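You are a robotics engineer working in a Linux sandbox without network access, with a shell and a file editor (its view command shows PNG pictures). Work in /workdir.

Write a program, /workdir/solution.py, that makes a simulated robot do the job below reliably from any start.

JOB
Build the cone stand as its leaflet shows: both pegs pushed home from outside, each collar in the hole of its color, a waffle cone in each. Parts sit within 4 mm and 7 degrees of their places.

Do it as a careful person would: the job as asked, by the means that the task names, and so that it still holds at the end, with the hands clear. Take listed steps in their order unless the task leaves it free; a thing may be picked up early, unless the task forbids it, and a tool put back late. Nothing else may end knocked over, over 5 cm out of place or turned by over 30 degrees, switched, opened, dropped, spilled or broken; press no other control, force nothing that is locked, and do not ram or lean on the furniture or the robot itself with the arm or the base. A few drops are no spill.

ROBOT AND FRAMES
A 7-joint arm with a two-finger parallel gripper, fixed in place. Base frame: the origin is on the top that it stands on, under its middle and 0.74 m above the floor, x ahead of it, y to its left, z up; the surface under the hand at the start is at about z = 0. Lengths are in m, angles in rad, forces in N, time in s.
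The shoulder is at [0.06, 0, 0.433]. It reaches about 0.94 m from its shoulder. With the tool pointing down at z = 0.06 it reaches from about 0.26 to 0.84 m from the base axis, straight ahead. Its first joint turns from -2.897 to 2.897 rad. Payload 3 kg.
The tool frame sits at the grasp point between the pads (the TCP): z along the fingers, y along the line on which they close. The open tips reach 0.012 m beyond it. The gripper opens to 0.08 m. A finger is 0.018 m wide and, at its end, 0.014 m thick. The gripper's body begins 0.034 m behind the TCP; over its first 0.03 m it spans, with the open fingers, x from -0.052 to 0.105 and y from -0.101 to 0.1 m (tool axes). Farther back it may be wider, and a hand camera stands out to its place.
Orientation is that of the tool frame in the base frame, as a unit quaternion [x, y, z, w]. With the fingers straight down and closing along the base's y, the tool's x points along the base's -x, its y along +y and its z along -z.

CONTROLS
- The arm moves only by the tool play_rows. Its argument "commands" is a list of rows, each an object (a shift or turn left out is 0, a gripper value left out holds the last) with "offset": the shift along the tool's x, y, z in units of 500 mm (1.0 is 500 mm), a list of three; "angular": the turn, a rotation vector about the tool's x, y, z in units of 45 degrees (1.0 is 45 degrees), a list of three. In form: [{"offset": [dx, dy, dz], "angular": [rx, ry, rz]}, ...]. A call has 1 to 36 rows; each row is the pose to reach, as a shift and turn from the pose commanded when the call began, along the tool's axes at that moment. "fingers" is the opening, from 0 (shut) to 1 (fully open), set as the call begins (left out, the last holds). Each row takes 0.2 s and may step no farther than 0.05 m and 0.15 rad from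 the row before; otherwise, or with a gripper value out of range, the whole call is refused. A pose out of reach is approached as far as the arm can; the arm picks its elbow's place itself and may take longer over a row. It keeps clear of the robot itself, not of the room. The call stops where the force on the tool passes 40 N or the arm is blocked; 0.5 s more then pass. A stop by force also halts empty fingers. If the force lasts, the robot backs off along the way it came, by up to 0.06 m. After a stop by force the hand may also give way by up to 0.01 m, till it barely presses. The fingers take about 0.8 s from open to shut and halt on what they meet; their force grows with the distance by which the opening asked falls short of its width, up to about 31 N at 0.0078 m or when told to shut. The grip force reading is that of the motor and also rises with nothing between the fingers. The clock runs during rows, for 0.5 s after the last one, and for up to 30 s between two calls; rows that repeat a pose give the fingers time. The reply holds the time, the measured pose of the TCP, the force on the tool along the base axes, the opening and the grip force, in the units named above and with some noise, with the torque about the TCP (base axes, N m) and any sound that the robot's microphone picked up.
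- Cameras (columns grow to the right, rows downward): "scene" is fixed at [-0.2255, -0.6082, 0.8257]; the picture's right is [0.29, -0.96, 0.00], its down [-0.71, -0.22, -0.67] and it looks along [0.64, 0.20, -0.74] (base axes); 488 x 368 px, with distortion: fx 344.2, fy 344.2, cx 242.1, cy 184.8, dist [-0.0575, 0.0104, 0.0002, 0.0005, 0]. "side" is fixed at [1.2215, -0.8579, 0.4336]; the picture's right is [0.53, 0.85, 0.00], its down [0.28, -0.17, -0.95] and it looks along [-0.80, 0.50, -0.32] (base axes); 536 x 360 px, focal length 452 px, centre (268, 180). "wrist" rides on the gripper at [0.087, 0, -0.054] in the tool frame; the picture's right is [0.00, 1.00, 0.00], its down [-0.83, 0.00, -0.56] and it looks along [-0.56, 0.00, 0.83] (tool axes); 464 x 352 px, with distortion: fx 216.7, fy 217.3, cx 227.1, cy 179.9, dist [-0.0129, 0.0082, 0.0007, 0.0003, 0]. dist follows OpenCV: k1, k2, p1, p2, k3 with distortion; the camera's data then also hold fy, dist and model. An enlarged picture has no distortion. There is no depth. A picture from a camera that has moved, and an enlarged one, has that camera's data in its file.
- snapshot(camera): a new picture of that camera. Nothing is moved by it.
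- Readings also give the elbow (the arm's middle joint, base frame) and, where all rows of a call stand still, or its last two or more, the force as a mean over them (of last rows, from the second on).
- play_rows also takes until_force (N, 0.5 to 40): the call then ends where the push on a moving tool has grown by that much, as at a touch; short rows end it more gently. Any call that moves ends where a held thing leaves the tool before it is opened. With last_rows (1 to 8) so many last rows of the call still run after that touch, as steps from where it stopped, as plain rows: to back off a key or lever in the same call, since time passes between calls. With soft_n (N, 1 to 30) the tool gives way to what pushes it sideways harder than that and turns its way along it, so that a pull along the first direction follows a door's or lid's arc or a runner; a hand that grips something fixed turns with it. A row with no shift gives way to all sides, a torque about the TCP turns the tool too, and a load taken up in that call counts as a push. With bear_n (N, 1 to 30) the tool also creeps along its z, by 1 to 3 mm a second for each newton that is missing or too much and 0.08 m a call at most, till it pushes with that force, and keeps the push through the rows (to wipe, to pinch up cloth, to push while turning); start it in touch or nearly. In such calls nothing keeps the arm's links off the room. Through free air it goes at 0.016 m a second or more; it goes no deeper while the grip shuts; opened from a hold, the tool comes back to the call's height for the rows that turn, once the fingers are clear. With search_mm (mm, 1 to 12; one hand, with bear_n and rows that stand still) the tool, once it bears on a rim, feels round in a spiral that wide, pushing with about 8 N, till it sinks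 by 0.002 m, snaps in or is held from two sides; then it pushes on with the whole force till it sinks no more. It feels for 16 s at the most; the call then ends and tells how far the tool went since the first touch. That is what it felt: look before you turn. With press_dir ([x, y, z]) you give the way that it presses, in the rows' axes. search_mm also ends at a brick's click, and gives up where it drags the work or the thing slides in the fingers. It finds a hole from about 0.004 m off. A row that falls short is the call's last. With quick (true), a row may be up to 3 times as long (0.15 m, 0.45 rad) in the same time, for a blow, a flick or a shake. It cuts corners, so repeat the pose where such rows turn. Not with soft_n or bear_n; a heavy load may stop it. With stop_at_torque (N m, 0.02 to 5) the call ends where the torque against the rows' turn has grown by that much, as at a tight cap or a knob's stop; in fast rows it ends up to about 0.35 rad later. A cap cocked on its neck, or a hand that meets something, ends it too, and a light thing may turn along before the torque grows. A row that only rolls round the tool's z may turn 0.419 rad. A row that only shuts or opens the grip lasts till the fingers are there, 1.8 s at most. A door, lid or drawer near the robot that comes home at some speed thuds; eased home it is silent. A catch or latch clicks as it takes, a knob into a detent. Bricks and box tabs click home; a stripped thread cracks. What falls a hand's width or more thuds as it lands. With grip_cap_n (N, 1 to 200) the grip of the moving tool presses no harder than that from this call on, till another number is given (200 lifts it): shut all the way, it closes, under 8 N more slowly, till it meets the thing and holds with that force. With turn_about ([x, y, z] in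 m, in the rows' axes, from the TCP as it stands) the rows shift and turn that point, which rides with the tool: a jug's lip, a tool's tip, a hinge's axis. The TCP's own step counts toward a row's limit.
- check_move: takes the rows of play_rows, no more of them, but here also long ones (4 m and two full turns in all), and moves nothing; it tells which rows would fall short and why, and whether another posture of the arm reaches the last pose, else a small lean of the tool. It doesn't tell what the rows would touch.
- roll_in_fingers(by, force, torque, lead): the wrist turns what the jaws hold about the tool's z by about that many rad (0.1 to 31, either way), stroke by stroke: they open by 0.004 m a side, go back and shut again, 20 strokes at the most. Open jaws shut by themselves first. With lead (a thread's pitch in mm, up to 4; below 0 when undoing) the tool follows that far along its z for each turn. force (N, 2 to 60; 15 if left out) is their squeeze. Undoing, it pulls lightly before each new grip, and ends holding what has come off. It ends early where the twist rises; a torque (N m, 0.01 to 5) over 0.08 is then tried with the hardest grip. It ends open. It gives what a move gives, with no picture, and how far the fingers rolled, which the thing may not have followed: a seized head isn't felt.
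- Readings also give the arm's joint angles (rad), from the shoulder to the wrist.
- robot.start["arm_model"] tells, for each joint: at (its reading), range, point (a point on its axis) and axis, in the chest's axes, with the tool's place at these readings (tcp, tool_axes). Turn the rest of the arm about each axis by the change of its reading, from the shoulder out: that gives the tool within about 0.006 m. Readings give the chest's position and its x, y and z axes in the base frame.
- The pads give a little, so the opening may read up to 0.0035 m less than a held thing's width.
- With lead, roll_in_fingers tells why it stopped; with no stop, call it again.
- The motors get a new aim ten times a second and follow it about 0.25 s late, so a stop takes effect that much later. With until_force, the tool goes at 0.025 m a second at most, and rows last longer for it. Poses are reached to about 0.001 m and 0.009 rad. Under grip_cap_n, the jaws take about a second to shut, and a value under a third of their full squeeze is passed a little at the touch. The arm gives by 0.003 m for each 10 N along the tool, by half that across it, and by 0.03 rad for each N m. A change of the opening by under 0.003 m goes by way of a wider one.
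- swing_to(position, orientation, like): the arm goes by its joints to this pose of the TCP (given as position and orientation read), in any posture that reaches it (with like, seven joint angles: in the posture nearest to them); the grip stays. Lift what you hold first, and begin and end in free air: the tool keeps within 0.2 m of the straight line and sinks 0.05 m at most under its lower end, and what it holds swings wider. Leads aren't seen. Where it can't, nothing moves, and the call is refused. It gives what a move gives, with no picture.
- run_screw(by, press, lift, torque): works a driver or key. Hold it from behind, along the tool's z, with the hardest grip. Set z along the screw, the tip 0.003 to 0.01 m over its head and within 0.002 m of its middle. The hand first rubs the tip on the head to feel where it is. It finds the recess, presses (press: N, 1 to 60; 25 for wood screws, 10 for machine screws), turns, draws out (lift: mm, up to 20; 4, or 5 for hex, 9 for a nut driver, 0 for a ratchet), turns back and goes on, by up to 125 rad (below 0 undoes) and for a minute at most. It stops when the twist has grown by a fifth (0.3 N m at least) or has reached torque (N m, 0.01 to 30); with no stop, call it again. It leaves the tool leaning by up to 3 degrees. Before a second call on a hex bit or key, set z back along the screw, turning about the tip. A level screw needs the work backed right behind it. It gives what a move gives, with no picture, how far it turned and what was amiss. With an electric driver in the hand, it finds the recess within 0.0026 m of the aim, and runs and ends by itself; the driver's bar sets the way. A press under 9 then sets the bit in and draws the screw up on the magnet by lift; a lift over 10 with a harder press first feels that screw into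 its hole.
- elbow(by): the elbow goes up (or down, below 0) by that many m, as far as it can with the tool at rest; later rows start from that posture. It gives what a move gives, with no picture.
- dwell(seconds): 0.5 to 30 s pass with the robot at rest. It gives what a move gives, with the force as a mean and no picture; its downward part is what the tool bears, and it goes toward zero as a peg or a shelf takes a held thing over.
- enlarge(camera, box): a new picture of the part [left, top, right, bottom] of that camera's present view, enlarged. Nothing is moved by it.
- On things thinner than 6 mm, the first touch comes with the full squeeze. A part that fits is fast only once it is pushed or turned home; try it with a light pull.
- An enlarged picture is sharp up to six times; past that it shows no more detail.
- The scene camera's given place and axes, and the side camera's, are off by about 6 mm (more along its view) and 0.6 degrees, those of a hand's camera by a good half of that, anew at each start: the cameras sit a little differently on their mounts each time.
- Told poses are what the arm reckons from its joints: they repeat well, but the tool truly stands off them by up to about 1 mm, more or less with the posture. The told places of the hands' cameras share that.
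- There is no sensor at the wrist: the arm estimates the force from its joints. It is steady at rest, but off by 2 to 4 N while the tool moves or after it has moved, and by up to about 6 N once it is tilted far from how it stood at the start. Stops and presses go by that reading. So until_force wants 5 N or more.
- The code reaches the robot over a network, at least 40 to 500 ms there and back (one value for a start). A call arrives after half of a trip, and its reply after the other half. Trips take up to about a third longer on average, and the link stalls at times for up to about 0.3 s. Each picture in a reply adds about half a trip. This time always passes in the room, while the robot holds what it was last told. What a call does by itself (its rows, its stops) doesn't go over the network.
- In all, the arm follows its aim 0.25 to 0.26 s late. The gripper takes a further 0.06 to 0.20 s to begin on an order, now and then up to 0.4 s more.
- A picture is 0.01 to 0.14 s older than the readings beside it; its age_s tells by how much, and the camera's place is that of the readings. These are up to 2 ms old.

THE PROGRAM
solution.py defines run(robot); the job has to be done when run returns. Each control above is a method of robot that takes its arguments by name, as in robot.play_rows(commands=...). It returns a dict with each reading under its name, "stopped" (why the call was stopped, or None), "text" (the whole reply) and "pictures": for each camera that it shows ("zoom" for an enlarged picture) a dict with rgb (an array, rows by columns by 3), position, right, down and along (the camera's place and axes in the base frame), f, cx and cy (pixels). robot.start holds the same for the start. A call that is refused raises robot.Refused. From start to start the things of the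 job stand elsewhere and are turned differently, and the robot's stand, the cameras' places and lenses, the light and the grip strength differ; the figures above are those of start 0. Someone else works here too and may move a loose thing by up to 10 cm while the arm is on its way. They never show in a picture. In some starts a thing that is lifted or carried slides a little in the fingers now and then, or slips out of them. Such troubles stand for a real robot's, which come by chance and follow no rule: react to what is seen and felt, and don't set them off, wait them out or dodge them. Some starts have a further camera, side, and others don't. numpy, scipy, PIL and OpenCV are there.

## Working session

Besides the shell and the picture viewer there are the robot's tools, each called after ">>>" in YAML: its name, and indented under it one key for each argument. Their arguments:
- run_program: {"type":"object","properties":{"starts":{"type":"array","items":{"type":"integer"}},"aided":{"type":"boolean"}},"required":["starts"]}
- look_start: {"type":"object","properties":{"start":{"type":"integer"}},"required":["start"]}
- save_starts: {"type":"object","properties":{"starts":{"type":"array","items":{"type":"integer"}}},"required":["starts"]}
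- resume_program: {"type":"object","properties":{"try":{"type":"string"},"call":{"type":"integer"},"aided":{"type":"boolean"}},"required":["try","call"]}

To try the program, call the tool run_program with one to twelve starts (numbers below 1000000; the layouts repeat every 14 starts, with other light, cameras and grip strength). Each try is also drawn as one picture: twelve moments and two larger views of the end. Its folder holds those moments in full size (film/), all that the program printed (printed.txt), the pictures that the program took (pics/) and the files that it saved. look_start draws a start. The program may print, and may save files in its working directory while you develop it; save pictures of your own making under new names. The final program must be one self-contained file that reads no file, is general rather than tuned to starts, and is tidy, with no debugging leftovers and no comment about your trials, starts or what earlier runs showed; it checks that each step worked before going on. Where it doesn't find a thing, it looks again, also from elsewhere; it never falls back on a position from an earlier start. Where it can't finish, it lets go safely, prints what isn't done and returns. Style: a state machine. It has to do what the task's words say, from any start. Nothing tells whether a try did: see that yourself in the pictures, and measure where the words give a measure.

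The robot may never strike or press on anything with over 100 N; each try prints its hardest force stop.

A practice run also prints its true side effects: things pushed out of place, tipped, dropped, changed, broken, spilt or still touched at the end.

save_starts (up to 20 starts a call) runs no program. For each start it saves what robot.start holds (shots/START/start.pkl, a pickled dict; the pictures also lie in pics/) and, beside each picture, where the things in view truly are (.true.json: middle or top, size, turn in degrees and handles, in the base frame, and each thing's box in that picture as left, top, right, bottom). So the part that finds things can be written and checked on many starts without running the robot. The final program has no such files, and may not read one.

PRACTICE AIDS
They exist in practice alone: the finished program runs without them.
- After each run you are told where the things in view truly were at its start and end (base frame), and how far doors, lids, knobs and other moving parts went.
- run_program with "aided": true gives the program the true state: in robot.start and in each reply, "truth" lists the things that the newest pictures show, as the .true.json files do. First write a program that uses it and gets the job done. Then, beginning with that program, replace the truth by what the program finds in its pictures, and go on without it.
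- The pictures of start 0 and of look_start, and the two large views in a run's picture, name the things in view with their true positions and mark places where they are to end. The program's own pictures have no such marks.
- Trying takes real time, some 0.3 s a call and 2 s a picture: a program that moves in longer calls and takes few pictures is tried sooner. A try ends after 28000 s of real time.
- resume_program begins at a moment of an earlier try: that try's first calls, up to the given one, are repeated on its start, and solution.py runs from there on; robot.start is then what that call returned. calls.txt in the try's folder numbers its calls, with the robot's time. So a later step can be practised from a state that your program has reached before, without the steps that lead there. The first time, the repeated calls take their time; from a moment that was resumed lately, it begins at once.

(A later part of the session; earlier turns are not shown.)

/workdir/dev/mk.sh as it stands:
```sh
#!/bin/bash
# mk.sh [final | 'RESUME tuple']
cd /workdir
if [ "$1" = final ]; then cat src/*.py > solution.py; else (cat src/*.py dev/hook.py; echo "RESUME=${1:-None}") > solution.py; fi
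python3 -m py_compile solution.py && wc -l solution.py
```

```bash
cd /workdir; cat src/e_plan* src/f_world*
```

```text
# ---------------------------------------------------------------- planning

SPARE = 14 * MM       # how much wider than a pinch the fingers open
SAG = 12 * MM         # how far a load may have slid in the fingers without eating into the margins
TALLEST = 0.29        # of anything on the table, the leaflet included
LOOSE_TALLEST = 0.145
LEAFLET_LEAN = 20 * DEG
PALM_POINTS = cloud(palm(), 12 * MM)
PALM_POINTS = PALM_POINTS[(PALM_POINTS[:, 2] > -0.09) | (np.abs(PALM_POINTS[:, 1]) > 0.1)]

Grasps = namedtuple('Grasps', 'poses widths costs')
Move = namedtuple('Move', 'grasp width goal rest')  # the part is let go at the goal and comes to lie at rest


@lru_cache(None)
def grasps_of(shape):
    """Tool poses in the shape's frame at which both pads meet it and the rest of the hand clears it."""
    found = []
    for at, axis, width, cost in shape.pinches:
        at, width = np.array(at) * MM, width * MM
        angle, flip, depth = grid(np.arange(72) * 5 * DEG, (0, np.pi), np.array([0, 2, 4, 6, 8.5, 12, 17]) * MM).T
        tools = pose(at, np.array([(0, 0, 90), (0, 0, 0), (90, 0, 0)])[axis] * DEG) @ spin(1, angle) @ spin(2, flip)
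        tools = tools @ pose(np.outer(-depth, UP))
        near = shape.skin[norm(shape.skin[:, :3] - at) < width / 2 + 18 * MM, :3]
        near = near[np.abs(np.abs((near - at)[:, axis]) - width / 2) < 1.5 * MM]
        x, y, z = np.moveaxis(carry(inverse(tools), near), -1, 0)
        touched = (np.abs(x) < 9 * MM) & (z > -8 * MM) & (z < 12 * MM)
        contact = np.minimum((touched & (y > 0)).sum(1), (touched & (y < 0)).sum(1))
        tools, contact = tools[contact > 0.15 * contact.max()], contact[contact > 0.15 * contact.max()]
        hand = Shape(fingers(width + 8 * MM, width + SPARE, 1) + palm(4))
        free = ~hand.tint_at(carry(inverse(tools), shape.points)).any(1)
        found.append((tools[free], np.full(free.sum(), width), cost + 2 * (1 - contact[free] / contact.max())))
    return Grasps(*map(np.concatenate, zip(*found)))


def lean_costs(goals, rests):
    return 1.0 * (apart(goals, rests)[1] > 1 * DEG)


def hump(heights):
    """Heights over the given ones that rise once and fall once, a step early and late, and not too steeply."""
    heights = np.minimum(np.maximum.accumulate(heights), np.maximum.accumulate(heights[::-1])[::-1])
    steps = np.abs(np.subtract.outer(*[np.arange(len(heights))] * 2))
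    return (heights - 40 * MM * np.maximum(steps - 1, 0)).max(1)


class Relief:
    """A height map of the things on the table, with a sloping wall for the leaflet behind the trays."""

    CELL = 2 * MM

    def __init__(self, things, back):
        self.back, self.maps = back, {}
        if back is None:
            self.corner, self.heights = np.zeros(2), np.full((1, 1), TALLEST, np.float32)
            return
        self.corner = back[:2, 3] - 0.7
        self.heights = np.zeros((700, 700), np.float32)
        x, y = np.meshgrid(*[np.arange(700) * self.CELL - 0.7] * 2, indexing='ij')
        along, behind = (x * back[0, k] + y * back[1, k] for k in (0, 1))
        self.heights[:] = np.clip((behind - 15 * MM) / np.tan(LEAFLET_LEAN), 0, TALLEST) * (np.abs(along) < 0.295)
        for thing in things:
            points = carry(thing.pose, thing.shape.skin[:, :3])
            np.maximum.at(self.heights, self.cells(points), points[:, 2].astype(np.float32))

    def cells(self, points):
        return tuple(np.clip(((points[..., k] - self.corner[k]) / self.CELL).astype(int), 0, len(self.heights) - 1)
                     for k in (0, 1))

    def under(self, points, margin=0):
        """The greatest height within a margin round each point."""
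        if margin not in self.maps:
            cells = round(margin / self.CELL)
            square = cv2.dilate(self.heights, np.ones((3, 3), np.uint8), iterations=(cells + 1) // 2)
            self.maps[margin] = cv2.dilate(square, cv2.getStructuringElement(cv2.MORPH_CROSS, (3, 3)), iterations=cells // 2)
        return self.maps[margin][self.cells(points)]

    def gap(self, points, margin=0):
        """How high each set of points stands over what is within a margin round it."""
        return (points[..., 2] - self.under(points, margin)).min(-1)

    def gaps(self, frames, points, margin=0):
        return np.concatenate([self.gap(carry(part, points), margin)
                               for part in np.array_split(frames, 1 + len(frames) // 200)])


class Planner:
    """Chooses grasps, paths and places to look from.

    load is what the hand holds (posed in the tool frame) or None, and paths keep above the ceiling.  slack
    (0 to 1) gives up margins where a thing is gripped.
    """

    def __init__(self, chain, relief, load, ceiling, slack):
        self.chain, self.relief, self.load, self.ceiling, self.slack = chain, relief, load, ceiling, slack

    def postures(self, tools):
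        joints, costs = self.chain.solve(tools)
        room = self.relief.gap(self.chain.bulk(self.chain.frames(joints)), 14 * MM)
        return joints, np.where(room > 10 * MM, costs, np.inf)

    def hand_costs(self, grasps, frames, slack):
        """For each grasp and each pose of the thing, how ill the hand stands."""
        upward = frames[:, 2, :3] @ grasps.poses[:, :3, :3]
        tilt = np.arccos(np.clip(-upward[..., 2], -1, 1))
        costs = (tilt / (35 * DEG)) ** 2 + tilt / (25 * DEG) + 30 * upward[..., 1] ** 2
        costs[(tilt > (58 + 10 * slack) * DEG) | (np.abs(upward[..., 1]) > 0.14 + 0.1 * slack)] = np.inf
        for width in np.unique(grasps.widths):
            tests = ((cloud(fingers(width, width + SPARE, -1.5 * slack), 5 * MM), 0, (1.5 - 2 * slack) * MM, np.inf),
                     (PALM_POINTS[::9], 6 * MM, (5 - 3 * slack) * MM, np.inf),
                     (PALM_POINTS, 6 * MM, (5 - 3 * slack) * MM, np.inf),
                     (PALM_POINTS[::3], 14 * MM, 12 * MM, 0.7))
            for points, margin, least, penalty in tests:
                grasp, frame = np.nonzero(np.isfinite(costs) & (grasps.widths == width)[:, None])
                tight = self.relief.gaps(frames[frame] @ grasps.poses[grasp], points, margin) < least
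                costs[grasp[tight], frame[tight]] += penalty
        return costs

    def add_postures(self, costs, grasps, frames):
        grasp, frame = np.nonzero(np.isfinite(costs))
        if len(grasp):
            costs[grasp, frame] += self.postures(frames[frame] @ grasps.poses[grasp])[1]
        return costs

    def transfers(self, shape, sources, goals, slack=0):
        """For each grasp the best source to take the thing from, and the whole cost of bringing it to each goal."""
        grasps = grasps_of(shape)
        picks = self.hand_costs(grasps, sources, slack) + grasps.costs[:, None]
        drops = np.full((len(picks), len(goals)), np.inf)
        usable = np.isfinite(picks.min(1))
        drops[usable] = self.hand_costs(Grasps(*(field[usable] for field in grasps)), goals, 0)
        picks[np.isinf(drops.min(1))] = np.inf
        picks = self.add_postures(picks, grasps, sources)
        return picks.argmin(1), self.add_postures(drops + picks.min(1)[:, None], grasps, goals)

    def best_move(self, thing, goals, rests, onward):
        """The cheapest move to one of the goals, counting onward costs; it suits the thing's frame as it lies."""
        shape, grasps, usable = thing.shape, grasps_of(thing.shape), np.isfinite(onward)
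        goals, rests = goals[usable], rests[usable]
        if not usable.any():
            return None
        twins, costs = self.transfers(shape, thing.pose @ shape.twins, goals, self.slack)
        costs += onward[usable] + lean_costs(goals, rests)
        if not np.isfinite(costs).any():
            return None
        grasp, goal = np.unravel_index(costs.argmin(), costs.shape)
        twin = shape.twins[twins[grasp]]
        return Move(twin @ grasps.poses[grasp], grasps.widths[grasp], goals[goal] @ twin.T, rests[goal] @ twin.T)

    def direct(self, thing, goal):
        goals = goal @ thing.shape.twins
        return self.best_move(thing, goals, goals, np.zeros(len(goals)))

    def detour(self, thing, goal):
        """A move to a spot from which new grasps can take the thing on to the goal, sought backward from there."""
        shape, ends = thing.shape, goal @ thing.shape.twins
        for releases, rests, costs in self.spots(shape, (middle(thing) + goal[:3, 3]) / 2):
            onward = self.transfers(shape, ends, np.concatenate(rests[:, 0]))[1]
            onward = onward.reshape(len(onward), len(rests), -1).min((0, 2)) + costs
            if move := self.best_move(thing, releases, rests, np.broadcast_to(onward[:, None, None], rests.shape[:3])):
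                return move
            ends = np.concatenate([ends, some(releases[np.isfinite(onward)], 12).reshape(-1, 4, 4)])
        return None

    def put(self, move, goals, rests, costs=0):
        """The move with the best of the goals for a thing that is already held, if any will do."""
        costs = np.repeat(costs, goals[..., 0, 0].size // np.size(costs))
        goals, rests = goals.reshape(-1, 4, 4), rests.reshape(-1, 4, 4)
        grasps = Grasps(move.grasp[None], np.array([move.width]), np.zeros(1))
        costs = costs + self.add_postures(self.hand_costs(grasps, goals, 1), grasps, goals)[0] + lean_costs(goals, rests)
        best = costs.argmin()
        return move._replace(goal=goals[best], rest=rests[best]) if np.isfinite(costs[best]) else None

    def spots(self, shape, near):
        """For each rest in turn, the poses to let the shape go in, those that it then lies in, and the spots' costs.

        The poses are ordered by spot, lean and twin.  The spots are on low and level ground, and the cheapest are
        in the open, near a point and far from the table's front edge.
        """
        along, ahead = grid(span(0.38, 0.02), span(0.1, 0.02) + 0.185).T
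        places = carry(self.relief.back, np.c_[along, -ahead, 0 * along])
        places[:, 2] = self.relief.under(places)
        costs = 3 * norm(places - near) + 9 * self.relief.under(places, 0.11) + 12 * np.maximum(ahead - 0.21, 0)
        order = np.argsort(costs)
        order = order[places[order, 2] < TRAY_TOP + 4 * MM]
        places, costs, points = pose(places[order]), costs[order], some(shape.points, 200)
        for rest, releases in zip(shape.rests, shape.releases):
            spots, chosen = [], []
            for turn in spin(2, np.arange(0, shape.headings(rest) - 1e-6, 20 * DEG)):
                ground = carry(places @ turn @ rest, points)
                level = self.relief.under(ground, 14 * MM).max(1) - self.relief.under(ground).min(1) < 2 * MM
                for _ in range(int(shape.radius / (6 * MM))):
                    if level.any():
                        chosen.append(level.argmax())
                        spots.append(places[chosen[-1]] @ turn)
                        level &= norm((places - spots[-1])[:, :2, 3]) > 0.07
            if spots:
                spots = np.array(spots)[:, None, None]
                yield *np.broadcast_arrays(spots @ releases[:, None] @ shape.twins, spots @ rest @ shape.twins), costs[chosen]

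    def outlook(self, target, distance, seat, joints, yaw, slant):
        """A tool pose from which the camera sees the target, clear of the fingers, from about this far, way and slant."""
        sight = seat @ spin(0, 11 * DEG)
        veer, lean, extra = grid(span(0.9, 0.3), slant + span(0.6, 0.15), np.arange(5) * 0.05).T
        cameras = pose(target) @ spin(2, yaw + veer) @ spin(1, -lean) @ DOWN @ spin(2, np.pi / 2)
        tools = cameras @ pose(np.outer(-distance - extra, UP)) @ inverse(sight)
        postures, costs = self.postures(tools)
        costs += 2 * veer ** 2 + 8 * (lean - slant) ** 2 + 20 * extra + 0.03 * norm(postures - joints) ** 2
        costs[self.headroom(tools, self.chain.frames(postures)) < 0] = np.inf
        if np.isinf(costs.min()):
            raise Trouble('there is no place to look from')
        return tools[costs.argmin()]

    def headroom(self, tools, frames):
        """How much lower the arm, with its load, could safely pass through each pose."""
        hand = carry(tools, np.vstack([PALM_POINTS[::2], cloud(fingers(0, FULL_OPENING), 12 * MM)]))
        if self.load:
            hand = np.hstack([hand, carry(tools @ self.load.pose, self.load.shape.points) - SAG * UP])
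        links = self.chain.bulk(frames) + (tools - frames[7])[:, None, :3, 3]
        gaps = [self.relief.gap(points, 20 * MM) for points in (hand, links)] + [hand[..., 2].min(1) - self.ceiling]
        return np.min(gaps, 0) - 20 * MM

    def route(self, tool, joints, goal, posture):
        """A straight way to above the goal, turning as the joints allow and no higher than it has to be.

        A load is turned before it sets off.  With the way goes the lowest pose over the goal that is clear all round.
        """
        change = posture - joints
        turning = int(abs(change[6]) / 0.1) if self.load else 0
        count = int(max(apart(tool, goal)[0] / (20 * MM), np.abs(change[:6 if turning else 7]).sum() / 0.1)) + 2
        shares = np.r_[np.zeros(turning), np.linspace(0, 1, count)][:, None]
        postures = joints + shares * change
        postures[:, 6] = joints[6] + change[6] * np.minimum(np.arange(len(shares)) / (turning or count - 1), 1)
        frames = self.chain.frames(postures)
        fixes = (rotvec(inverse(frames[7, 0]) @ tool), rotvec(inverse(frames[7, -1]) @ goal))
        tools = frames[7] @ pose(turn=fixes[0] + shares * (fixes[1] - fixes[0]))
        tools[:, :3, 3] = tool[:3, 3] + shares * (goal - tool)[:3, 3]
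        lowest = tools[:, 2, 3] - self.headroom(tools, frames)
        tools[:, 2, 3] = hump(np.maximum(lowest, np.r_[tool[2, 3], lowest[1:-1], goal[2, 3]]))
        taken = self.chain.track(joints, np.concatenate([paced((tool, tools[0]), 40 * MM), tools]))[-len(tools):]
        tools[:, 2, 3] = np.maximum(tools[:, 2, 3], hump(tools[:, 2, 3] - self.headroom(tools, self.chain.frames(taken))))
        return tools, raised(goal, max(lowest[-1] - goal[2, 3], 0))

# ---------------------------------------------------------------- the stand, and what is known of the table

class Slot:
    """A part's place in the stand.

    at and entry (the way from there to where it starts to go in) are in mm in the foot's frame.  The part
    rests on its supports and locks further parts in.  It is pressed so far past its place, and may be let
    go so far short of it.
    """

    def __init__(self, name, shape, at, entry, supports=(), locks=(), turn=0, press=1.5, short=2.5):
        self.name, self.shape, self.supports, self.locks = name, shape, supports, (*supports, *locks)
        self.place, self.entry = pose(np.array(at) * MM, (0, 0, turn)), np.array(entry) * MM
        self.press, self.short = press * MM, short * MM


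def leaflet():
    """The slots in the order of the leaflet."""
    ends = {-1: 'left', 1: 'right'}
    dishes = [Slot(f'{end} dish', DISH, (s * RECESS_X, 0, 16), (0, 0, 15)) for s, end in ends.items()]
    uprights = {s: Slot(f'{end} upright', UPRIGHT, (s * SLOT_X, 0, 6), (0, 0, 25)) for s, end in ends.items()}
    rack = Slot('rack', RACK, (0, 0, 106), (0, 0, 37), list(uprights.values()), dishes)
    pegs = [Slot(f'{end} peg', PEG, (s * (SLOT_X + 2), 0, 114.2), (s * 26, 0, 0), [uprights[s]], [rack],
                 turn=np.pi * (s > 0), press=0.5) for s, end in ends.items()]
    collars = [Slot(f'{COLOUR_NAMES[tint]} collar', COLLARS[tint], (x, 0, 106.5), (0, 0, 15), [rack], press=1)
               for tint, x in RINGS.items()]
    cones = [Slot(f'cone in the {collar.name}', CONE, (x, 0, 43), (0, 0, 90), [collar], press=-3, short=14)
             for collar, x in zip(collars, RINGS.values())]
    return dishes + list(uprights.values()) + [rack] + pegs + collars + cones


SLOTS = leaflet()
STEADY = np.array([1.5 * MM, 1.5 * MM, 0.3 * MM, 0.002, 0.002, 0.01])
SEATED = np.array([3 * MM, 3 * MM, 0.4 * MM, 0.02, 0.02, 0.05])
NUDGES = 1.5 * MM * grid((-1, 0, 1), (-1, 0, 1), [0])
MOVED = (5 * MM, 6 * DEG)
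USUAL, IN_PLACE = 1.3, 1.7  # the odds on a part lying as it is laid out, and on its being where it was put
TABLE_DEPTH = 0.42          # before the line behind the trays


class Item:
    """A thing on the table: its pose (None while unknown), where it last was, and poses that proved wrong."""

    def __init__(self, shape):
        self.shape, self.pose, self.last, self.refuted = shape, None, None, []

    def lose(self):
        self.pose, self.last = None, self.pose
        self.refuted.append(self.last)


class World:
    """The poses of the trays, the foot and the parts, kept up to date from views."""

    def __init__(self):
        self.trays, self.foot = [Item(PART_TRAY), Item(CONE_TRAY)], Item(FOOT)
        self.parts = [Item(slot.shape) for slot in SLOTS]
        self.items = self.trays + [self.foot] + self.parts
        self.back = None  # on the line behind the trays, with y toward the leaflet

    def known(self, *left_out):
        return [item for item in self.items if item.pose is not None and item not in left_out]

    def missing(self):
        return [item for item in self.items if item.pose is None]

    def base(self):
        """The foot's frame, with its y toward the leaflet."""
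        return aligned(Thing(FOOT, self.foot.last if self.foot.pose is None else self.foot.pose), self.back)

    def occupant(self, slot):
        """The part that is at, or on its way into, the slot."""
        for part in self.known():
            if part.shape is slot.shape:
                shift, turn = deviation(part, self.base() @ slot.place)
                if shift < 28 * MM and turn < 30 * DEG:
                    return part
        return None

    def goal(self, slot):
        """The slot's place, shifted along with its supports."""
        place, shifts = self.base() @ slot.place, []
        for support in slot.supports:
            part, frame = self.occupant(support), self.base() @ support.place
            if part:
                joint = np.clip(carry(inverse(frame), place[None, :3, 3]), part.shape.low, part.shape.high)
                shifts.append(carry(aligned(part, frame), joint)[0] - carry(frame, joint)[0])
        return pose(np.mean(shifts, 0) * (1, 1, 0)) @ place if shifts else place

    def filled(self, slot):
        part = self.occupant(slot)
        return part is not None and np.less(deviation(part, self.goal(slot)), (3.2 * MM, 5.5 * DEG)).all()

    def stands_out(self, slot):
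        """How far the slot's part is short of home."""
        off = middle(self.occupant(slot)) - middle(Thing(slot.shape, self.goal(slot)))
        return off @ self.base()[:3, :3] @ unit(slot.entry)

    def built_on(self, slot):
        return any(slot in later.locks and self.occupant(later) for later in SLOTS)

    def built_in(self):
        return [part for part in map(self.occupant, SLOTS) if part]

    def settle(self, item, frame):
        """Takes down a new pose; what is built on the foot goes along with it."""
        old = item.last if item.pose is None else item.pose
        if old is not None and len(item.shape.twins) > 1 and not item.shape.round:
            frame = aligned(Thing(item.shape, frame), old)
        if item is self.foot and self.back is not None:
            for part in self.built_in():
                part.pose = frame @ inverse(old) @ part.pose
        item.pose = frame

    def chart(self):
        """Draws the line behind the trays; the lips of both are on that side."""
        first, second = self.trays
        first.shape = FITTED_TRAY  # it was sought without its fittings, which the parts hide
        if first.pose[:3, 1] @ second.pose[:3, 1] < 0:
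            second.pose = second.pose @ spin(2, np.pi)
        ends = [carry(tray.pose, tray.shape.high[None] * (0, 1, 0))[0] for tray in self.trays]
        along = unit((ends[1] - ends[0]) * (1, 1, 0))
        along *= np.sign(along @ first.pose[:3, 0])
        self.back = from_axes(np.mean(ends, 0), along, np.cross(UP, along), UP) @ pose((0, 5 * MM, 0))

    def floor(self, item, anywhere):
        """A function that gives places the heights at which the item is laid out, or else may lie anywhere."""
        table = self.foot.pose[2, 3] if self.foot.pose is not None else 0.0
        relief = Relief(self.known(item), self.back) if item in self.parts else None

        def heights(places):
            places = np.c_[places, np.full(len(places), table)]
            if relief is None:
                return places
            for tray in self.trays:
                if tray.pose is not None:
                    inside = (np.abs(carry(inverse(tray.pose), places)[:, :2]) < tray.shape.high[:2]).all(1)
                    places[inside, 2] = table + TRAY_TOP + item.shape.lift
            ahead = -carry(inverse(self.back), places)[:, 1]
            tops = np.c_[places[:, :2], relief.under(places)]
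            tops = tops[anywhere & (ahead > 0) & (np.abs(tops - places)[:, 2] > 3 * MM)]
            return np.vstack([places[(ahead > -0.08) & (ahead < TABLE_DEPTH)], tops])

        return heights

    def single_out(self, views, item):
        """Has the views reckon with everything else being in the item's way."""
        for view in views:
            view.blockers = self.known(item)

    def confirm(self, views, item, leeway, least=0.3):
        """Fits the item again near its pose.  True if it is there, False if not, None if it is out of sight.

        A part of the stand is first tried in its very place, and in two views also askew.
        """
        self.single_out(views, item)
        slot = next((slot for slot in SLOTS if leeway is SEATED and self.occupant(slot) is item), None)
        start = item
        if slot and self.filled(slot):
            start = Thing(item.shape, aligned(Thing(item.shape, self.goal(slot)), item.pose))
        match = fit(views, start, leeway)
        if match.seen < 0.12:
            return None
        rivals = []
        if match.support < 0.8:
            rivals.append(fit(views, Thing(item.shape, locate(views, start, 12 * MM, 12 * DEG).pose), leeway))
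        if slot and len(views) > 1 and match.support < 0.9:
            way = self.base()[:3, :3] @ unit(slot.entry)
            rivals += [fit(views, Thing(item.shape, pose(out * MM * way) @ near.pose), FREE, reaches=WIDE)
                       for near in [start] + rivals for out in (0, 5, 11)]
        for rival in rivals:
            match = rival if overturns(item.shape, rival, match) else match
        if leeway is LYING and match.support < 0.75:
            thing = Thing(item.shape, match.pose)
            rival = max(nudged(views, thing, leeway, pose(middle(thing)), NUDGES), key=merit)
            match = rival if outdoes(rival, match) else match
        if merit(match) < least:
            return False
        self.settle(item, match.pose)
        return True

    def displaced(self, view, item):
        """Whether the view shows the item better at another place nearby."""
        self.single_out([view], item)
        match, centre = judge([view], item), middle(item) * (1, 1, 0)

        def floor(places):
            return np.pad(places[norm(places - centre[:2]) < 0.115], ((0, 0), (0, 1)))

        rivals = discover([view], item.shape, pose(-centre) @ item.pose, floor, 4) if match.support < 0.85 else ()
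        return any(overturns(item.shape, rival, match) and view.borrowed(Thing(item.shape, rival.pose)) < 0.5
                   for rival in rivals)

    def sightings(self, views, item, count, anywhere):
        """Matches for the item in the views, each with the odds on such a pose."""
        shape, floor = item.shape, self.floor(item, anywhere)
        self.single_out(views, item)
        usual = USUAL if item.last is None else 1.1
        found = [(match, usual if k == shape.usual else 1) for k, rest in enumerate(shape.rests)
                 if anywhere or k == shape.usual for match in discover(views, shape, rest, floor, count + 3)]
        if item.last is not None:
            found += [(fit(views, Thing(shape, self.goal(slot)), SEATED), IN_PLACE) for slot in SLOTS
                      if slot.shape is shape and deviation(Thing(shape, item.last), self.goal(slot))[0] < 30 * MM]
        for match, odds in found:
            if anywhere and item in self.parts and 0.15 < match.support < 0.8:
                leaning = fit(views, Thing(shape, match.pose), FREE, reaches=WIDE)
                match, odds = (leaning, 1) if overturns(shape, leaning, match) else (match, odds)
            yield match, odds

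    def find(self, views, items, thorough, bar):
        """Seeks missing items in views of one patch, and takes down those whose merit passes the bar.

        If thorough, they may lie in any way, and in refuted poses.  Gives the lesser sightings, the best first.
        """
        found, hints, items = [], [], [item for item in items if item.pose is None]
        for shape, count in Counter(item.shape for item in items).items():
            item = next(item for item in items if item.shape is shape)
            found += [(odds ** 2 * match.evidence * np.sqrt(match.colour), odds, Thing(shape, match.pose))
                      for match, odds in self.sightings(views, item, count, item.last is not None or thorough)
                      if merit(match) > 0.2]
        for _, odds, thing in sorted(found, key=lambda entry: -entry[0]):
            item = next((item for item in items if item.shape is thing.shape and item.pose is None), None)
            if not item or not thorough and any(np.less(deviation(thing, wrong), MOVED).all()
                                                for wrong in item.refuted[:-1]):
                continue
            self.single_out(views, item)
            if np.mean([view.borrowed(thing) for view in views]) < 0.5:
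                merits = [odds * merit(judge([view], thing)) for view in views]
                if min(merits) > 0.75 * bar and np.mean(merits) > bar:
                    self.settle(item, thing.pose)
                elif max(merits) > 0.6 * bar and all(norm(middle(thing) - middle(hint)) > 30 * MM for hint in hints):
                    hints.append(thing)
        return hints
```

```bash
cd /workdir; cat src/g_builder*
```

```text
# ---------------------------------------------------------------- the state machine

HOVER = 60 * MM
FIRM = np.array([0.4 * MM, 0.4 * MM, 0.3 * MM, 0.007, 0.005, 0.007])
SLID = (0.5 * MM, 3 * MM, 0.02, 0.08, 0.02)
# A held part is sought so much lower, and so far across, down and turned from there, while its support is under this.
SLIDES = ((2 * MM, 0, 2 * MM, 0.1, 0.85), (12 * MM, 0, 12 * MM, 0.25, 0.78),
          (0, 9 * MM, 9 * MM, 0.25, 0.62), (0, 24 * MM, 24 * MM, 0.7, 0.5))
FOOT_LEEWAY = np.array([30 * MM, 30 * MM, 1 * MM, 0.002, 0.002, 0.5])
TRIES_PER_SLOT, MOST_TROUBLES = 12, 40

# The shut fingers against the head of a peg, in the peg's frame.
PEG_PUSH = pose((-27 * MM, 0, 15 * MM)) @ DOWN


def box_round(point, radius, height):
    return point * (1, 1, 0) + grid((-radius, radius), (-radius, radius), (0, height))


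def outline(thing, margin):
    """The corners of a box round the thing."""
    corners = thing.shape.corners
    return carry(thing.pose, corners + margin * np.sign(corners - thing.shape.middle))


class Builder:
    """Each state is a method that does one step and returns the next state.

    search and calibrate find everything.  Then, slot by slot: choose, plan, inspect, pick, lift, carry,
    align, insert, release, (for a peg) push_home, check.  A part that has to be turned over goes through these
    twice, and is set down on the table in between.  review looks at the whole stand, and any Trouble
    leads to recover.
    """

    def __init__(self, robot):
        self.arm, self.world = Arm(robot), World()
        self.mount, self.white, self.calibrations = np.eye(4), None, 0
        self.slot = self.part = self.move = None
        self.holding = self.interim = False
        self.visited, self.tries = set(), Counter()

    def build(self):
        state = self.search
        while state:
            try:
                state = state()
            except (Trouble, self.arm.robot.Refused) as trouble:
                print(f'{state.__name__}: {trouble}')
                state = None if state == self.finish else self.recover
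        undone = [slot.name for slot in SLOTS if self.world.back is None or not self.world.filled(slot)]
        print('Not done: ' + ', '.join(undone) if undone else 'The cone stand is built.')

    def exhausted(self, what, limit):
        self.tries[what] += 1
        return self.tries[what] > limit

    # ---- moving and looking

    def planner(self, *left_out, slack=0):
        world, load = self.world, None
        if self.holding:
            left_out, load = (self.part,), Thing(self.part.shape, inverse(self.move.grasp))
        ceiling = 0 if self.holding and not world.missing() else LOOSE_TALLEST
        return Planner(self.arm.chain, Relief(world.known(*left_out), world.back), load, ceiling, slack)

    def travel(self, tool, opening=None):
        """Goes up, across, and as far down toward a pose as is safe all round."""
        arm = self.arm
        posture = arm.chain.solve(tool[None])[0][0]
        options = {} if opening is None else {'fingers': min(float(opening) / FULL_OPENING, 1.0)}
        for _ in range(2):
            across, clear = self.planner().route(arm.tool, arm.joints, tool, posture)
            arrived = arm.sweep([(arm.tool, across[0]), across], **options)
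            arm.lift_elbow()
            if arrived:
                break
        else:
            height = TALLEST + (0.15 if self.holding else 0.06)
            above = raised(tool, max(height - tool[2, 3], 0))
            postures, costs = arm.chain.solve(above[None])
            if np.isinf(costs[0]):
                raise Trouble('the place is out of reach')
            arm.rise_to(height)
            arm.swing(above, postures[0])
        arm.glide(clear, 40 * MM)

    def approach(self, tool):
        """Lines up over a pose and goes down to it, ready to stop at a touch."""
        arm = self.arm
        distance, angle = apart(arm.tool, tool)
        aside, height = norm((tool - arm.tool)[:2, 3]), arm.tool[2, 3] - tool[2, 3]
        if distance < 0.4 * MM and angle < 0.4 * DEG:
            return
        if aside > 8 * MM or angle > 6 * DEG:
            self.travel(tool)
        elif aside > 2 * MM and height > 10 * MM:
            arm.glide(raised(tool, height))
        if arm.feel(tool, 7 if self.holding else 10) > 4 * MM:
            raise Trouble(f'the way is not free ({arm.stopped})')

    def look(self, points):
        arm = self.arm
        picture = arm.photograph(points)
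        if self.holding:
            self.part.pose = arm.tool @ inverse(self.move.grasp)
        view = View(picture, self.mount, self.white, Thing(Shape(fingers(arm.width, arm.width + 2 * MM, 1)), arm.tool))
        self.white = view.white
        return view

    def stand_off(self, point, distance, yaw, slant):
        """Brings the camera to face a point; yaw counts from the line behind the trays, if that is known."""
        yaw += 0 if self.world.back is None else heading(self.world.back)
        tool = self.planner().outlook(point, distance, self.arm.seat, self.arm.joints, yaw, slant)
        self.travel(tool, None if self.holding else FULL_OPENING)

    def look_from(self, point, radius, distance, yaw, slant):
        self.stand_off(point, distance, yaw, slant)
        return self.look(box_round(point, radius, 0.12))

    def study(self, thing):
        """Two close views of a thing, from the front left and the front right."""
        point, views = middle(thing), []
        for yaw in (50, 130) if self.world.back[:3, 0] @ self.arm.tool[:3, 0] < 0 else (130, 50):
            self.stand_off(point, 0.17 + 0.5 * thing.shape.radius, yaw * DEG, 0.55)
            views.append(self.look(outline(thing, 30 * MM)))
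        return views

    def look_round(self):
        """Fits the part and the loose things round it anew, and takes those that are gone for lost.

        True if all is as it was.
        """
        world, part, point, same = self.world, self.part, middle(self.part), True
        view = self.look(box_round(point, 0.13, 0.1))
        for item in world.known(*world.built_in()):
            before = item.pose
            if norm((middle(item) - point)[:2]) < 0.2:
                there = world.confirm([view], item, STEADY, 0.28 if item is part else 0.18)
                if there is False or item is part and world.displaced(view, part):
                    self.lose(item)
                same &= item.pose is not None and np.less(deviation(item, before), MOVED).all()
        return same

    def lose(self, item):
        item.lose()
        self.visited.clear()
        return self.search

    def target(self):
        """Where the held part is to go, and the way from there to where it starts to go in."""
        if self.interim:
            return self.move.goal, 20 * MM * UP
        goal = aligned(Thing(self.slot.shape, self.world.goal(self.slot)), self.move.goal)
        return goal, self.world.base()[:3, :3] @ self.slot.entry

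    def confirm_supports(self, views):
        """Fits anew what the slot's part is to rest on; if any of that is gone, it is taken for lost."""
        world = self.world
        for item in filter(None, map(world.occupant, self.slot.supports)) if self.slot.supports else [world.foot]:
            if world.confirm(views, item, STEADY if item is world.foot else SEATED) is False:
                self.lose(item)
                return False
        return True

    # ---- finding everything

    def lookouts(self):
        """Patches of the table (point, radius) and the items to seek in each, the likeliest first."""
        world, missing = self.world, self.world.missing()
        scene = self.arm.robot.start['pictures']['scene']
        centre = np.array(scene['position']) - np.array(scene['along']) * scene['position'][2] / scene['along'][2]
        if world.foot.pose is None and world.back is None:
            ring = carry(spin(2, np.array([1, -1, 2, -2, 3, -3]) * 35 * DEG), centre[None])[:, 0]
            return [(point, 0.4, [world.foot]) for point in (centre, *ring)]
        if world.back is None:
            return [(point, 0.24, world.trays) for point in carry(world.foot.pose, grid((-0.31, 0.31, 0), [0], [0]))]
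        lost = [middle(Thing(item.shape, item.last)) * (1, 1, 0) for item in missing if item.last is not None]
        patches = [(point, 0.17, missing) for point in lost]
        for tray, shapes in zip(world.trays[::-1], ((CONE, *COLLARS.values()), (DISH, UPRIGHT, RACK, PEG))):
            unseen = [item for item in missing if item.last is None and item.shape in shapes]
            patches += [(middle(tray), 0.15, unseen)] if unseen and tray.pose is not None else []
        sweep = carry(world.back, grid(span(0.44, 0.22), [-0.19], [0]))
        return patches + [(point, 0.19, missing) for point in sorted(sweep, key=lambda at: norm(at - lost[0]) if lost else 0)]

    def search(self):
        """Looks at one more patch, from two sides, for what is missing; from other sides once all have been seen."""
        world = self.world
        if world.back is None and all(tray.pose is not None for tray in world.trays):
            world.chart()
        if world.foot.pose is not None and self.calibrations < (1 if world.back is None else 2):
            return self.calibrate
        if not world.missing():
            return self.carry if self.holding else self.choose
        for attempt, yaws in enumerate(((0, 80), (130, 40), (-70, 170))):
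            for point, radius, items in self.lookouts():
                key = (attempt, radius, *np.round(point[:2] / 0.05))
                if key not in self.visited:
                    self.visited.add(key)
                    views = [self.look_from(point, radius, min(0.1 + 1.6 * radius, 0.5), yaw * DEG, 0.3)
                             for yaw in yaws[:1 + bool(self.calibrations)]]
                    self.examine(views, point, items, attempt)
                    return self.search
        print('Something cannot be found.')
        return self.give_up

    def examine(self, views, point, items, attempt):
        """Seeks the items in views of a patch, and takes a closer look at what might be one of them."""
        world = self.world
        if world.back is None:
            world.find(views, items, attempt > 0, 0.4 - 0.03 * attempt)
            return
        for tray in world.trays:
            if tray.pose is not None and norm(middle(tray) - point) < 0.2:
                world.confirm(views, tray, LYING)
        for hint in world.find(views, items, attempt > 0, 0.47)[:3]:
            sought = [item for item in items if item.shape is hint.shape and item.pose is None]
            if sought and not self.exhausted((attempt, len(sought[0].refuted), *np.round(middle(hint) / 0.03)), 1):
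                world.find(self.study(hint), sought, attempt > 0, 0.45 - 0.05 * attempt)

    def calibrate(self):
        """Fits the foot and the camera's seat on the hand to views from all round: from high up, later from closer."""
        foot, distance = self.world.foot, 0.4 if self.world.back is None else 0.27
        views = [self.look_from(middle(foot), 0.14, distance, yaw * DEG, 0.45) for yaw in (140, 50, -40, -130)]
        self.world.single_out(views, foot)
        reaches = (12, 9, 6, 4, 2.5, 1.5, 1, 1) if not self.calibrations else (4, 2.5, 1.5, 1, 1)
        match = fit(views, foot, FOOT_LEEWAY, reaches=reaches, mount=True)
        if min(judge([view], Thing(FOOT, match.pose)).support for view in views) < 0.6:
            return self.give_up if self.exhausted('calibration', 3) else self.lose(foot)
        foot.pose, self.mount = match.pose, inverse(views[0].told) @ views[0].camera
        self.arm.reconcile()
        self.calibrations += 1
        return self.search

    # ---- one part after the other

    def choose(self):
        self.slot = next(filter(self.due, SLOTS), None)
        return self.plan if self.slot else self.review

    def due(self, slot):
        """Whether the slot wants work.  A peg that stands out a little is pushed again, but only a few times."""
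        world = self.world
        if not world.filled(slot):
            return not world.built_on(slot)
        return slot.shape is PEG and world.stands_out(slot) > 1.5 * MM and self.tries[slot, 'push'] < 4

    def plan(self):
        """Picks a part for the slot, with a grasp that takes it there, or else to where it can be gripped anew."""
        world, slot = self.world, self.slot
        if self.exhausted(slot, TRIES_PER_SLOT):
            return self.give_up
        self.part, self.interim = world.occupant(slot), False
        if self.part and slot.shape is PEG:
            return self.push_home
        goal, built_in = world.goal(slot), world.built_in()
        spare = [part for part in world.parts if part.shape is slot.shape and part not in built_in]
        spare = [self.part] if self.part else sorted(spare, key=lambda part: deviation(part, goal))
        for slack, self.interim in ((0, False), (0, True), (1, False), (1, True)):
            for self.part in spare:
                planner = self.planner(self.part, slack=slack)
                self.move = (planner.detour if self.interim else planner.direct)(self.part, goal)
                if self.move:
                    return self.inspect
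        if not self.exhausted((slot, 'no grasp'), 2):
            return self.lose(self.part)
        print(f'There is no way to grip the {slot.name}.')
        return self.give_up

    def inspect(self):
        """From above the part, makes sure that it and the things round it still are where they were."""
        self.travel(raised(self.part.pose @ self.move.grasp, HOVER), self.move.width + SPARE)
        return self.pick if self.look_round() else self.search

    def pick(self):
        arm, world, part, move = self.arm, self.world, self.part, self.move
        before, in_slot = part.pose, part is world.occupant(self.slot)
        self.approach(raised(before @ move.grasp, HOVER))
        if not self.look_round():
            return self.search
        least = max(0.48 - 0.04 * self.tries[self.slot], 0.3)
        if not world.confirm([self.look(outline(part, 10 * MM))], part, SEATED if in_slot else LYING, least):
            return self.lose(part)
        if np.greater(deviation(part, before), MOVED).any() or world.filled(self.slot):
            return self.choose
        grasp = aligned(part, before) @ move.grasp
        self.approach(grasp)
        arm.stay(6, fingers=0.0, grip_cap_n=part.shape.squeeze)
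        if not max(move.width - 7 * MM, 0.4 * move.width) < arm.width < move.width + 5 * MM:
            raise Trouble(f'the fingers did not close on the part for the {self.slot.name}')
        off = inverse(grasp) @ arm.tool  # the pads centre and square the part, the rest of this stays
        self.move = move._replace(grasp=move.grasp @ pose(off[:3, 3] * (1, 0, 1), rotvec(off) * (0, 1, 0)))
        self.holding, self.tries['mishaps'] = True, 0
        return self.lift

    def lift(self):
        """Draws the part out of where it is.  If it sticks or starts to slip, it is put back."""
        arm = self.arm
        start, width = arm.tool, arm.width
        in_slot = self.part is self.world.occupant(self.slot)
        way = self.world.base()[:3, :3] @ self.slot.entry if in_slot else 22 * MM * UP
        if arm.feel(pose(way) @ start, 10) < 4 * MM and arm.width > max(width - 4 * MM, 0.4 * self.move.width):
            return self.carry
        if arm.width > 0.4 * self.move.width:
            arm.feel(start, 6)
            arm.open(self.move.width + SPARE)
        self.holding = False
        raise Trouble(f'the part for the {self.slot.name} did not come along')

    def carry(self):
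        goal, entry = self.target()
        self.travel(pose(entry) @ goal @ self.move.grasp)
        return self.align

    def find_in_hand(self, view):
        """Measures how the part lies in the fingers; True if it was seen.  The odder a slide, the clearer it has to show."""
        tool, part = self.arm.tool, self.part
        plumb = tool @ spin(1, np.arctan2(-tool[2, 0], -tool[2, 2]))

        def worth(match):
            x, y, z = carry(inverse(tool) @ match.pose, part.shape.skin[:, :3]).T
            pinched = ((np.abs(x) < 10 * MM) & (np.abs(y) < self.arm.width / 2 + 3 * MM) & (z < 12 * MM)).any()
            step = inverse(plumb) @ match.pose @ inverse(part.pose) @ plumb
            across, _, down = step[:3, 3] / MM
            oddity = 0.04 * abs(across) + max(-0.04 * down, 0.01 * down) + 0.01 * norm(rotvec(step)) / DEG
            return pinched * merit(match) - min(oddity, 0.22)

        self.world.single_out([view], part)
        matches = [fit([view], part, FIRM, tool)]
        if matches[0].support < 0.85:
            matches += nudged([view], part, FIRM, plumb, MM * grid((-1.5, 0, 1.5), [0], (-1, 1, 3)))
        for sunk, across, down, turn, doubt in SLIDES:
            if max(matches, key=worth).support < doubt:
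                guess = Thing(part.shape, pose(sunk * plumb[:3, 2]) @ part.pose)
                guess = narrow_down([view], guess, (across, 0, down, 0, turn, 0), plumb)
                matches.append(fit([view], guess, np.array([0.3 * MM + across / 4, *SLID]), plumb))
        match = max(matches, key=worth)
        if match.support < 0.35:
            return False
        part.pose, self.move = match.pose, self.move._replace(grasp=inverse(match.pose) @ tool)
        return True

    def align(self):
        """Looks at the part in the hand and at its place, and brings it to where it starts to go in."""
        arm, part = self.arm, self.part
        for _ in range(5):
            frames = (self.target()[0], arm.tool @ inverse(self.move.grasp))
            view = self.look(np.vstack([outline(Thing(part.shape, frame), 25 * MM) for frame in frames]))
            if arm.width < 0.4 * self.move.width or not self.find_in_hand(view):
                raise Trouble('the part is not in the hand as it should be')
            if not self.interim and not self.confirm_supports([view]):
                return self.search
            goal, entry = self.target()
            if self.planner().put(self.move, goal[None], goal[None]) is None:
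                return self.redirect
            start = pose(entry) @ goal @ self.move.grasp
            near = np.less(apart(arm.tool, start), (3 * MM, 2.5 * DEG)).all()
            self.approach(start)
            if near:
                break
        return self.insert

    def redirect(self):
        """The part cannot go in as it is now held: turns it about, or else sets it down."""
        if self.exhausted((self.slot, 'redirect'), 6):
            return self.finish
        goals = self.world.goal(self.slot) @ self.part.shape.twins
        move = None if self.interim else self.planner().put(self.move, goals, goals)
        if move is None:
            return self.set_aside
        self.move = move
        return self.carry

    def set_aside(self):
        """Chooses a free place on the table for the held part."""
        planner = self.planner()
        for spots in planner.spots(self.part.shape, self.arm.tool[:3, 3]):
            if move := planner.put(self.move, *spots):
                self.move, self.interim = move, True
                return self.carry
        return self.finish

    def insert(self):
        arm, slot = self.arm, self.slot
        goal, entry = self.target()
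        seat, way = goal @ self.move.grasp, unit(entry)
        if self.interim:
            arm.feel(seat, 6)
            return self.release

        def short():
            return (arm.tool - seat)[:3, 3] @ way

        arm.feel(pose(-slot.press * way) @ seat, 8 if slot.press > 0 else 6)
        if short() > slot.short and slot.press > 0 and arm.width > 0.4 * self.move.width:
            arm.stay(2, bear_n=10, search_mm=4, press_dir=(-way @ arm.tool[:3, :3]).tolist())
        if short() <= slot.short:
            return self.release
        arm.feel(pose((norm(entry) + 15 * MM - short()) * way) @ arm.tool, 15)
        raise Trouble(f'the {slot.name} did not go in')

    def release(self):
        self.part.pose = self.move.rest if self.interim else self.target()[0]
        self.arm.open(self.move.width + SPARE)
        self.holding = False
        self.arm.glide(raised(self.arm.tool, HOVER), 15 * MM)
        return self.push_home if self.part.shape is PEG and not self.interim else self.check

    def push_home(self):
        """Pushes the peg with the shut fingers.  Unheld, it does not bind in its hole; the frame gives a little."""
        arm, goal = self.arm, self.world.goal(self.slot)
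        tools = goal @ PEG_PUSH @ spin(2, np.array([0, np.pi]))
        touch = tools[apart(arm.tool, tools)[1].argmin()]
        self.tries[self.slot, 'push'] += 1
        start, end = (pose(goal[:3, 0] * way * MM) @ touch for way in (-20, min(1 + self.tries[self.slot, 'push'], 4)))
        self.travel(start, 0.0)
        self.approach(start)
        arm.feel(end, 7)
        arm.sweep([(arm.tool, start), (start, raised(start, HOVER))], 15 * MM)
        return self.check

    def check(self):
        """Sees where the part has come to lie."""
        world, part = self.world, self.part
        views = [self.look(outline(part, 25 * MM))] if self.interim else self.study(part)
        if not self.interim and not self.confirm_supports(views):
            return self.search
        return self.choose if world.confirm(views, part, LYING if self.interim else SEATED) else self.lose(part)

    # ---- the end, and troubles

    def review(self):
        """Measures every part of the stand, one half after the other."""
        world = self.world
        if self.exhausted('review', 4):
            return self.finish
        for side in BOTH:
            centre = carry(world.base(), np.array([[side * 0.09, 0, 0.09]]))[0]
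            views = [self.look_from(centre, 0.11, 0.27, (90 + side * turn) * DEG, 0.7) for turn in (35, -25)]
            for item in [world.foot] + world.built_in():
                near = side * carry(inverse(world.base()), middle(item)[None])[0, 0] > -0.01
                if near and world.confirm(views, item, STEADY if item is world.foot else SEATED, 0.22) is False:
                    return self.lose(item)
        return self.choose if any(map(self.due, SLOTS)) else self.finish

    def recover(self):
        """Gets clear, and finds out afresh where the part and the things round it are."""
        arm, world, part = self.arm, self.world, self.part
        if self.exhausted('troubles', MOST_TROUBLES):
            return self.finish
        arm.stay(4)
        if self.holding and arm.width > 0.4 * self.move.width:
            return self.set_aside if self.exhausted('mishaps', 2) else self.carry
        if self.holding:
            part.pose, self.holding = arm.tool @ inverse(self.move.grasp), False
            self.lose(part)
        elif self.move and 1 * MM < arm.width < self.move.width + 6 * MM:
            arm.open(self.move.width + SPARE)
        arm.rise_to(0.22)
        if part and part.pose is not None and part not in world.built_in():
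            self.lose(part)
        return self.search

    def give_up(self):
        self.tries['troubles'] = MOST_TROUBLES
        return self.set_aside if self.holding else self.finish

    def finish(self):
        """Sets down anything still held, and takes the hand clear."""
        arm = self.arm
        if self.holding:
            arm.feel(raised(arm.tool, -arm.tool[2, 3]), 6)
            arm.open(arm.width + SPARE)
            self.holding, self.part.pose = False, None
        arm.rise_to(TALLEST + 0.05)


def run(robot):
    Builder(robot).build()
```

```bash
cd /workdir; cat dev/hook.py dev/seq.sh; dev/mk.sh
```

```text
# ======== development hook
import pickle, time, os, traceback
_LOG=open('dev.txt','w'); _REC=[]; _T0=time.process_time()
np.set_printoptions(suppress=True,linewidth=200,precision=1)
NAMES={FOOT:'foot',DISH:'dish',UPRIGHT:'upright',PEG:'peg',RACK:'rack',CONE:'cone',PART_TRAY:'ptray',FITTED_TRAY:'ftray',CONE_TRAY:'ctray',**{COLLARS[t]:COLOUR_NAMES[t] for t in RINGS}}
SHAPES={v:k for k,v in NAMES.items()}
TNAMES={'slate foot':'foot','drip dish':'dish','upright':'upright','locking peg':'peg','cone rack':'rack','waffle cone':'cone','cone collar':'collar'}
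def log(*a): print(*a,file=_LOG,flush=True)
class Spy:
    def __init__(s,robot): s.r=robot; s.n=0; s.start=robot.start; s.Refused=robot.Refused; s.truth=None; s.pics=0; s.old={}
    def __getattr__(s,name):
        def call(**kw):
            r=getattr(s.r,name)(**kw); s.n+=1
            if name=='enlarge':
                s.truth=r.get('truth'); s.pics+=1; s.pic=r['pictures']['zoom']
                for t in s.truth or ():
                    old=s.old.setdefault(t['name'],[]); c=np.array(t['centre'])
                    if s.pics>1 and not any(norm(c-o)<0.0035 for o in old): log('     TRUTH',t['name'],c*1e3,'yaw',t['yaw'],'tilt',t['tilt'])
                    if not any(norm(c-o)<0.0035 for o in old): old.append(c)
            else:
                extra=[l for l in r['text'].split('\n') if l.split(':')[0] not in ('clock','position','orientation','contact_force','moment','gripper_width','finger_force','joint angles','elbow','chest position','chest axes',"joints allow a turn about the tool's z of") and not l.startswith('mean force')]
                o=' '.join('%s=%s'%(k[:5],'%.2f'%v if isinstance(v,float) else v) for k,v in kw.items() if k not in('commands','press_dir','like','orientation','position'))
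                log('   #%d t%.0f'%(s.n,r['clock']),name if name!='play_rows' else len(kw['commands']),o or '',np.array(r['position'])*1e3,'F',np.array(r['contact_force']),'w%.1f'%(r['gripper_width']*1e3),'q357 %.1f %.1f %.1f %.1f'%tuple(np.array(r['joint angles'])[[2,4,5,6]]),('STOP '+str(r['stopped'])[:150]) if r['stopped'] else '',' | '.join(x[:170] for x in extra))
            return r
        return call
def _truth(B,thing):
    T=B.arm.robot.truth
    if not T or thing.pose is None: return ''
    n=NAMES[thing.shape]; n='collar' if thing.shape in COLLARS.values() else n
    C=[t for t in T if TNAMES.get(t['name'])==n]
    if not C: return ''
    m=middle(thing)-B.arm.drift; t=min(C,key=lambda t:norm(m-t['centre']))
    yaw=np.degrees(np.arctan2(thing.pose[1,0],thing.pose[0,0]))
    return 'ERR %s yaw %.1f tilt %.1f/%s'%((m-t['centre'])*1e3,(yaw-t['yaw']+90)%180-90,np.degrees(np.arccos(np.clip(thing.pose[2,2],-1,1))),t['tilt'])
_last={}
_judge=judge
def judge(views,thing):
    m=_judge(views,thing); _last[thing.pose.tobytes()]=m; return m
def _m(item):
    m=_last.get(item.pose.tobytes()) if item.pose is not None else None
    return 'sup %.2f col %.2f seen %.2f'%m[1:4] if m else ''
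def _state(B):
    w=B.world
    return dict(items=[(i.pose,i.last,i.refuted) for i in w.items],back=w.back,mount=B.mount,white=B.white,cal=B.calibrations,seat=B.arm.seat,drift=B.arm.drift,
        slot=SLOTS.index(B.slot) if B.slot else None,part=w.items.index(B.part) if B.part else None,move=tuple(B.move) if B.move else None,holding=B.holding,interim=B.interim,tool=B.arm.tool,width=B.arm.width,joints=B.arm.joints)
def _restore(B,s):
    w=B.world
    for i,(p,l,r) in zip(w.items,s['items']): i.pose,i.last,i.refuted=p,l,list(r)
    if s['back'] is not None: w.trays[0].shape=FITTED_TRAY
    w.back,B.mount,B.white,B.calibrations,B.arm.seat,B.arm.drift=s['back'],s['mount'],s['white'],s['cal'],s['seat'],s['drift']
    B.slot=None if s['slot'] is None else SLOTS[s['slot']]; B.part=None if s['part'] is None else w.items[s['part']]
    B.move=s['move'] and Move(*s['move']); B.holding,B.interim=s['holding'],s['interim']; B.arm.tool,B.arm.width,B.arm.joints=s['tool'],s['width'],s['joints']
def _wrap(B):
    R=B.arm.robot
    def state(name):
        f=getattr(B,name)
        def g():
            _REC.append(('state',name,R.n,_state(B)))
            log('== %s #%d cpu%.0f %s%s'%(name,R.n,time.process_time()-_T0,B.slot.name if B.slot else '',' (interim)' if B.interim else ''))
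            try: nxt=f()
            except Trouble as e: log('!! TROUBLE',e); raise
            if name=='plan' and B.move and nxt==B.inspect:
                a,b=B.part.pose@B.move.grasp,B.move.goal@B.move.grasp
                log('   plan',NAMES[B.part.shape],'interim' if B.interim else '','w%.0f'%(B.move.width*1e3),*['%s tilt %.0f cam %.0f'%(t[:3,3]*1e3,np.degrees(np.arccos(-t[2,2]*0.999999))*np.sign(t[2,0]),np.degrees(np.arctan2(t[1,0],t[0,0]))) for t in (a,b)])
            if name=='calibrate': log('   mount',B.mount[:3,3]*1e3,rotvec(B.mount)*1e3,'drift',B.arm.drift*1e3,'seat',B.arm.seat[:3,3]*1e3,_m(B.world.foot),_truth(B,B.world.foot))
            return nxt
        g.__name__=name; setattr(B,name,g)
    for n in 'search calibrate choose plan inspect pick lift carry align redirect set_aside insert release push_home check review recover give_up finish'.split(): state(n)
    look=B.look
    def look2(points):
        v=look(points); v.n=R.pics; _REC.append(('view',R.pics,dict(R.pic),_state(B),R.truth)); log('   pic %d #%d f%.0f'%(R.pics,R.n,v.f)); return v
    B.look=look2
    confirm=B.world.confirm
    def confirm2(views,item,*a):
        before=item.pose; r=confirm(views,item,*a); _REC.append(('fit',views[-1].n,NAMES[item.shape],before,item.pose,r))
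        log('     %s %s %s d %s %.1f %s'%(NAMES[item.shape],r,_m(item),(middle(item)-middle(Thing(item.shape,before)))*1e3,deviation(item,before)[1]/DEG,_truth(B,item))); return r
    B.world.confirm=confirm2
    find=B.world.find
    def find2(views,items,*a):
        H=find(views,items,*a); view=views[-1]
        for h in H[:3]:
            if any(i.pose is None and i.shape is h.shape for i in items): log('     hint',NAMES[h.shape],middle(h)*1e3,_truth(B,h))
        for i in items:
            if i.pose is not None: _REC.append(('fit',view.n,NAMES[i.shape],i.pose,i.pose,True)); log('     found',NAMES[i.shape],middle(i)*1e3,_m(i),_truth(B,i))
        log('     missing',[NAMES[i.shape] for i in items if i.pose is None]); return H
    B.world.find=find2
    disp=B.world.displaced
    def disp2(*a):
        r=disp(*a)
        if r: log('     DISPLACED')
        return r
    B.world.displaced=disp2
    fih=B.find_in_hand
    def fih2(view):
        before,g=B.part.pose,B.move.grasp; r=fih(view); d=inverse(B.move.grasp)@g; _REC.append(('fit',view.n,NAMES[B.part.shape],before,B.part.pose,r))
        log('     in hand %s %s d %s %s %s'%(r,_m(B.part),d[:3,3]*1e3,rotvec(d)/DEG,_truth(B,B.part))); return r
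    B.find_in_hand=fih2
def run(robot):
    R=Spy(robot); resumed=None
    if 'arm_model' not in robot.start:
        rec=pickle.load(open('/workdir/runs/%s/rec.pkl'%RESUME[0],'rb')); R.start=rec[0]; R.n=RESUME[1]
        resumed=[e for e in rec[1:] if e[0]=='state' and e[2]==RESUME[1] and (len(RESUME)<3 or e[1]==RESUME[2])][0]
    _REC.append({k:v for k,v in R.start.items()})
    B=Builder(R); _wrap(B)
    if resumed:
        _restore(B,resumed[3]); B.arm.reading=pose(-B.arm.drift)@B.arm.tool; first=[getattr(B,resumed[1])]; search=B.search
        def search2(): return (first.pop() if first else search)()
        search2.__name__='search'; B.search=search2
    try: B.build()
    except Exception: log(traceback.format_exc()); raise
    finally:
        pickle.dump(_REC,open('rec.pkl','wb'))
        if B.world.back is not None:
            for s in SLOTS:
                p=B.world.occupant(s)
                if p: d=deviation(p,B.world.base()@s.place); log('END',s.name,'%.1f mm %.1f deg'%(d[0]*1e3,d[1]/DEG))
        print('cpu %.0f calls %d pics %d'%(time.process_time()-_T0,R.n,R.pics))
#!/bin/bash
# state sequence, compact
grep "^==\|^!!\|DISPL" /workdir/runs/$1/dev.txt | awk '/^==/{s=$0; sub(/^== [a-z_]* #[0-9]* cpu[0-9]* /,"",s); if(s!=last){printf "\n[%s %s] ", s,$3; last=s}; printf "%s ", substr($2,1,4); next} {printf "<%s> ", substr($0,1,60)}'; echo
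1975 solution.py
```

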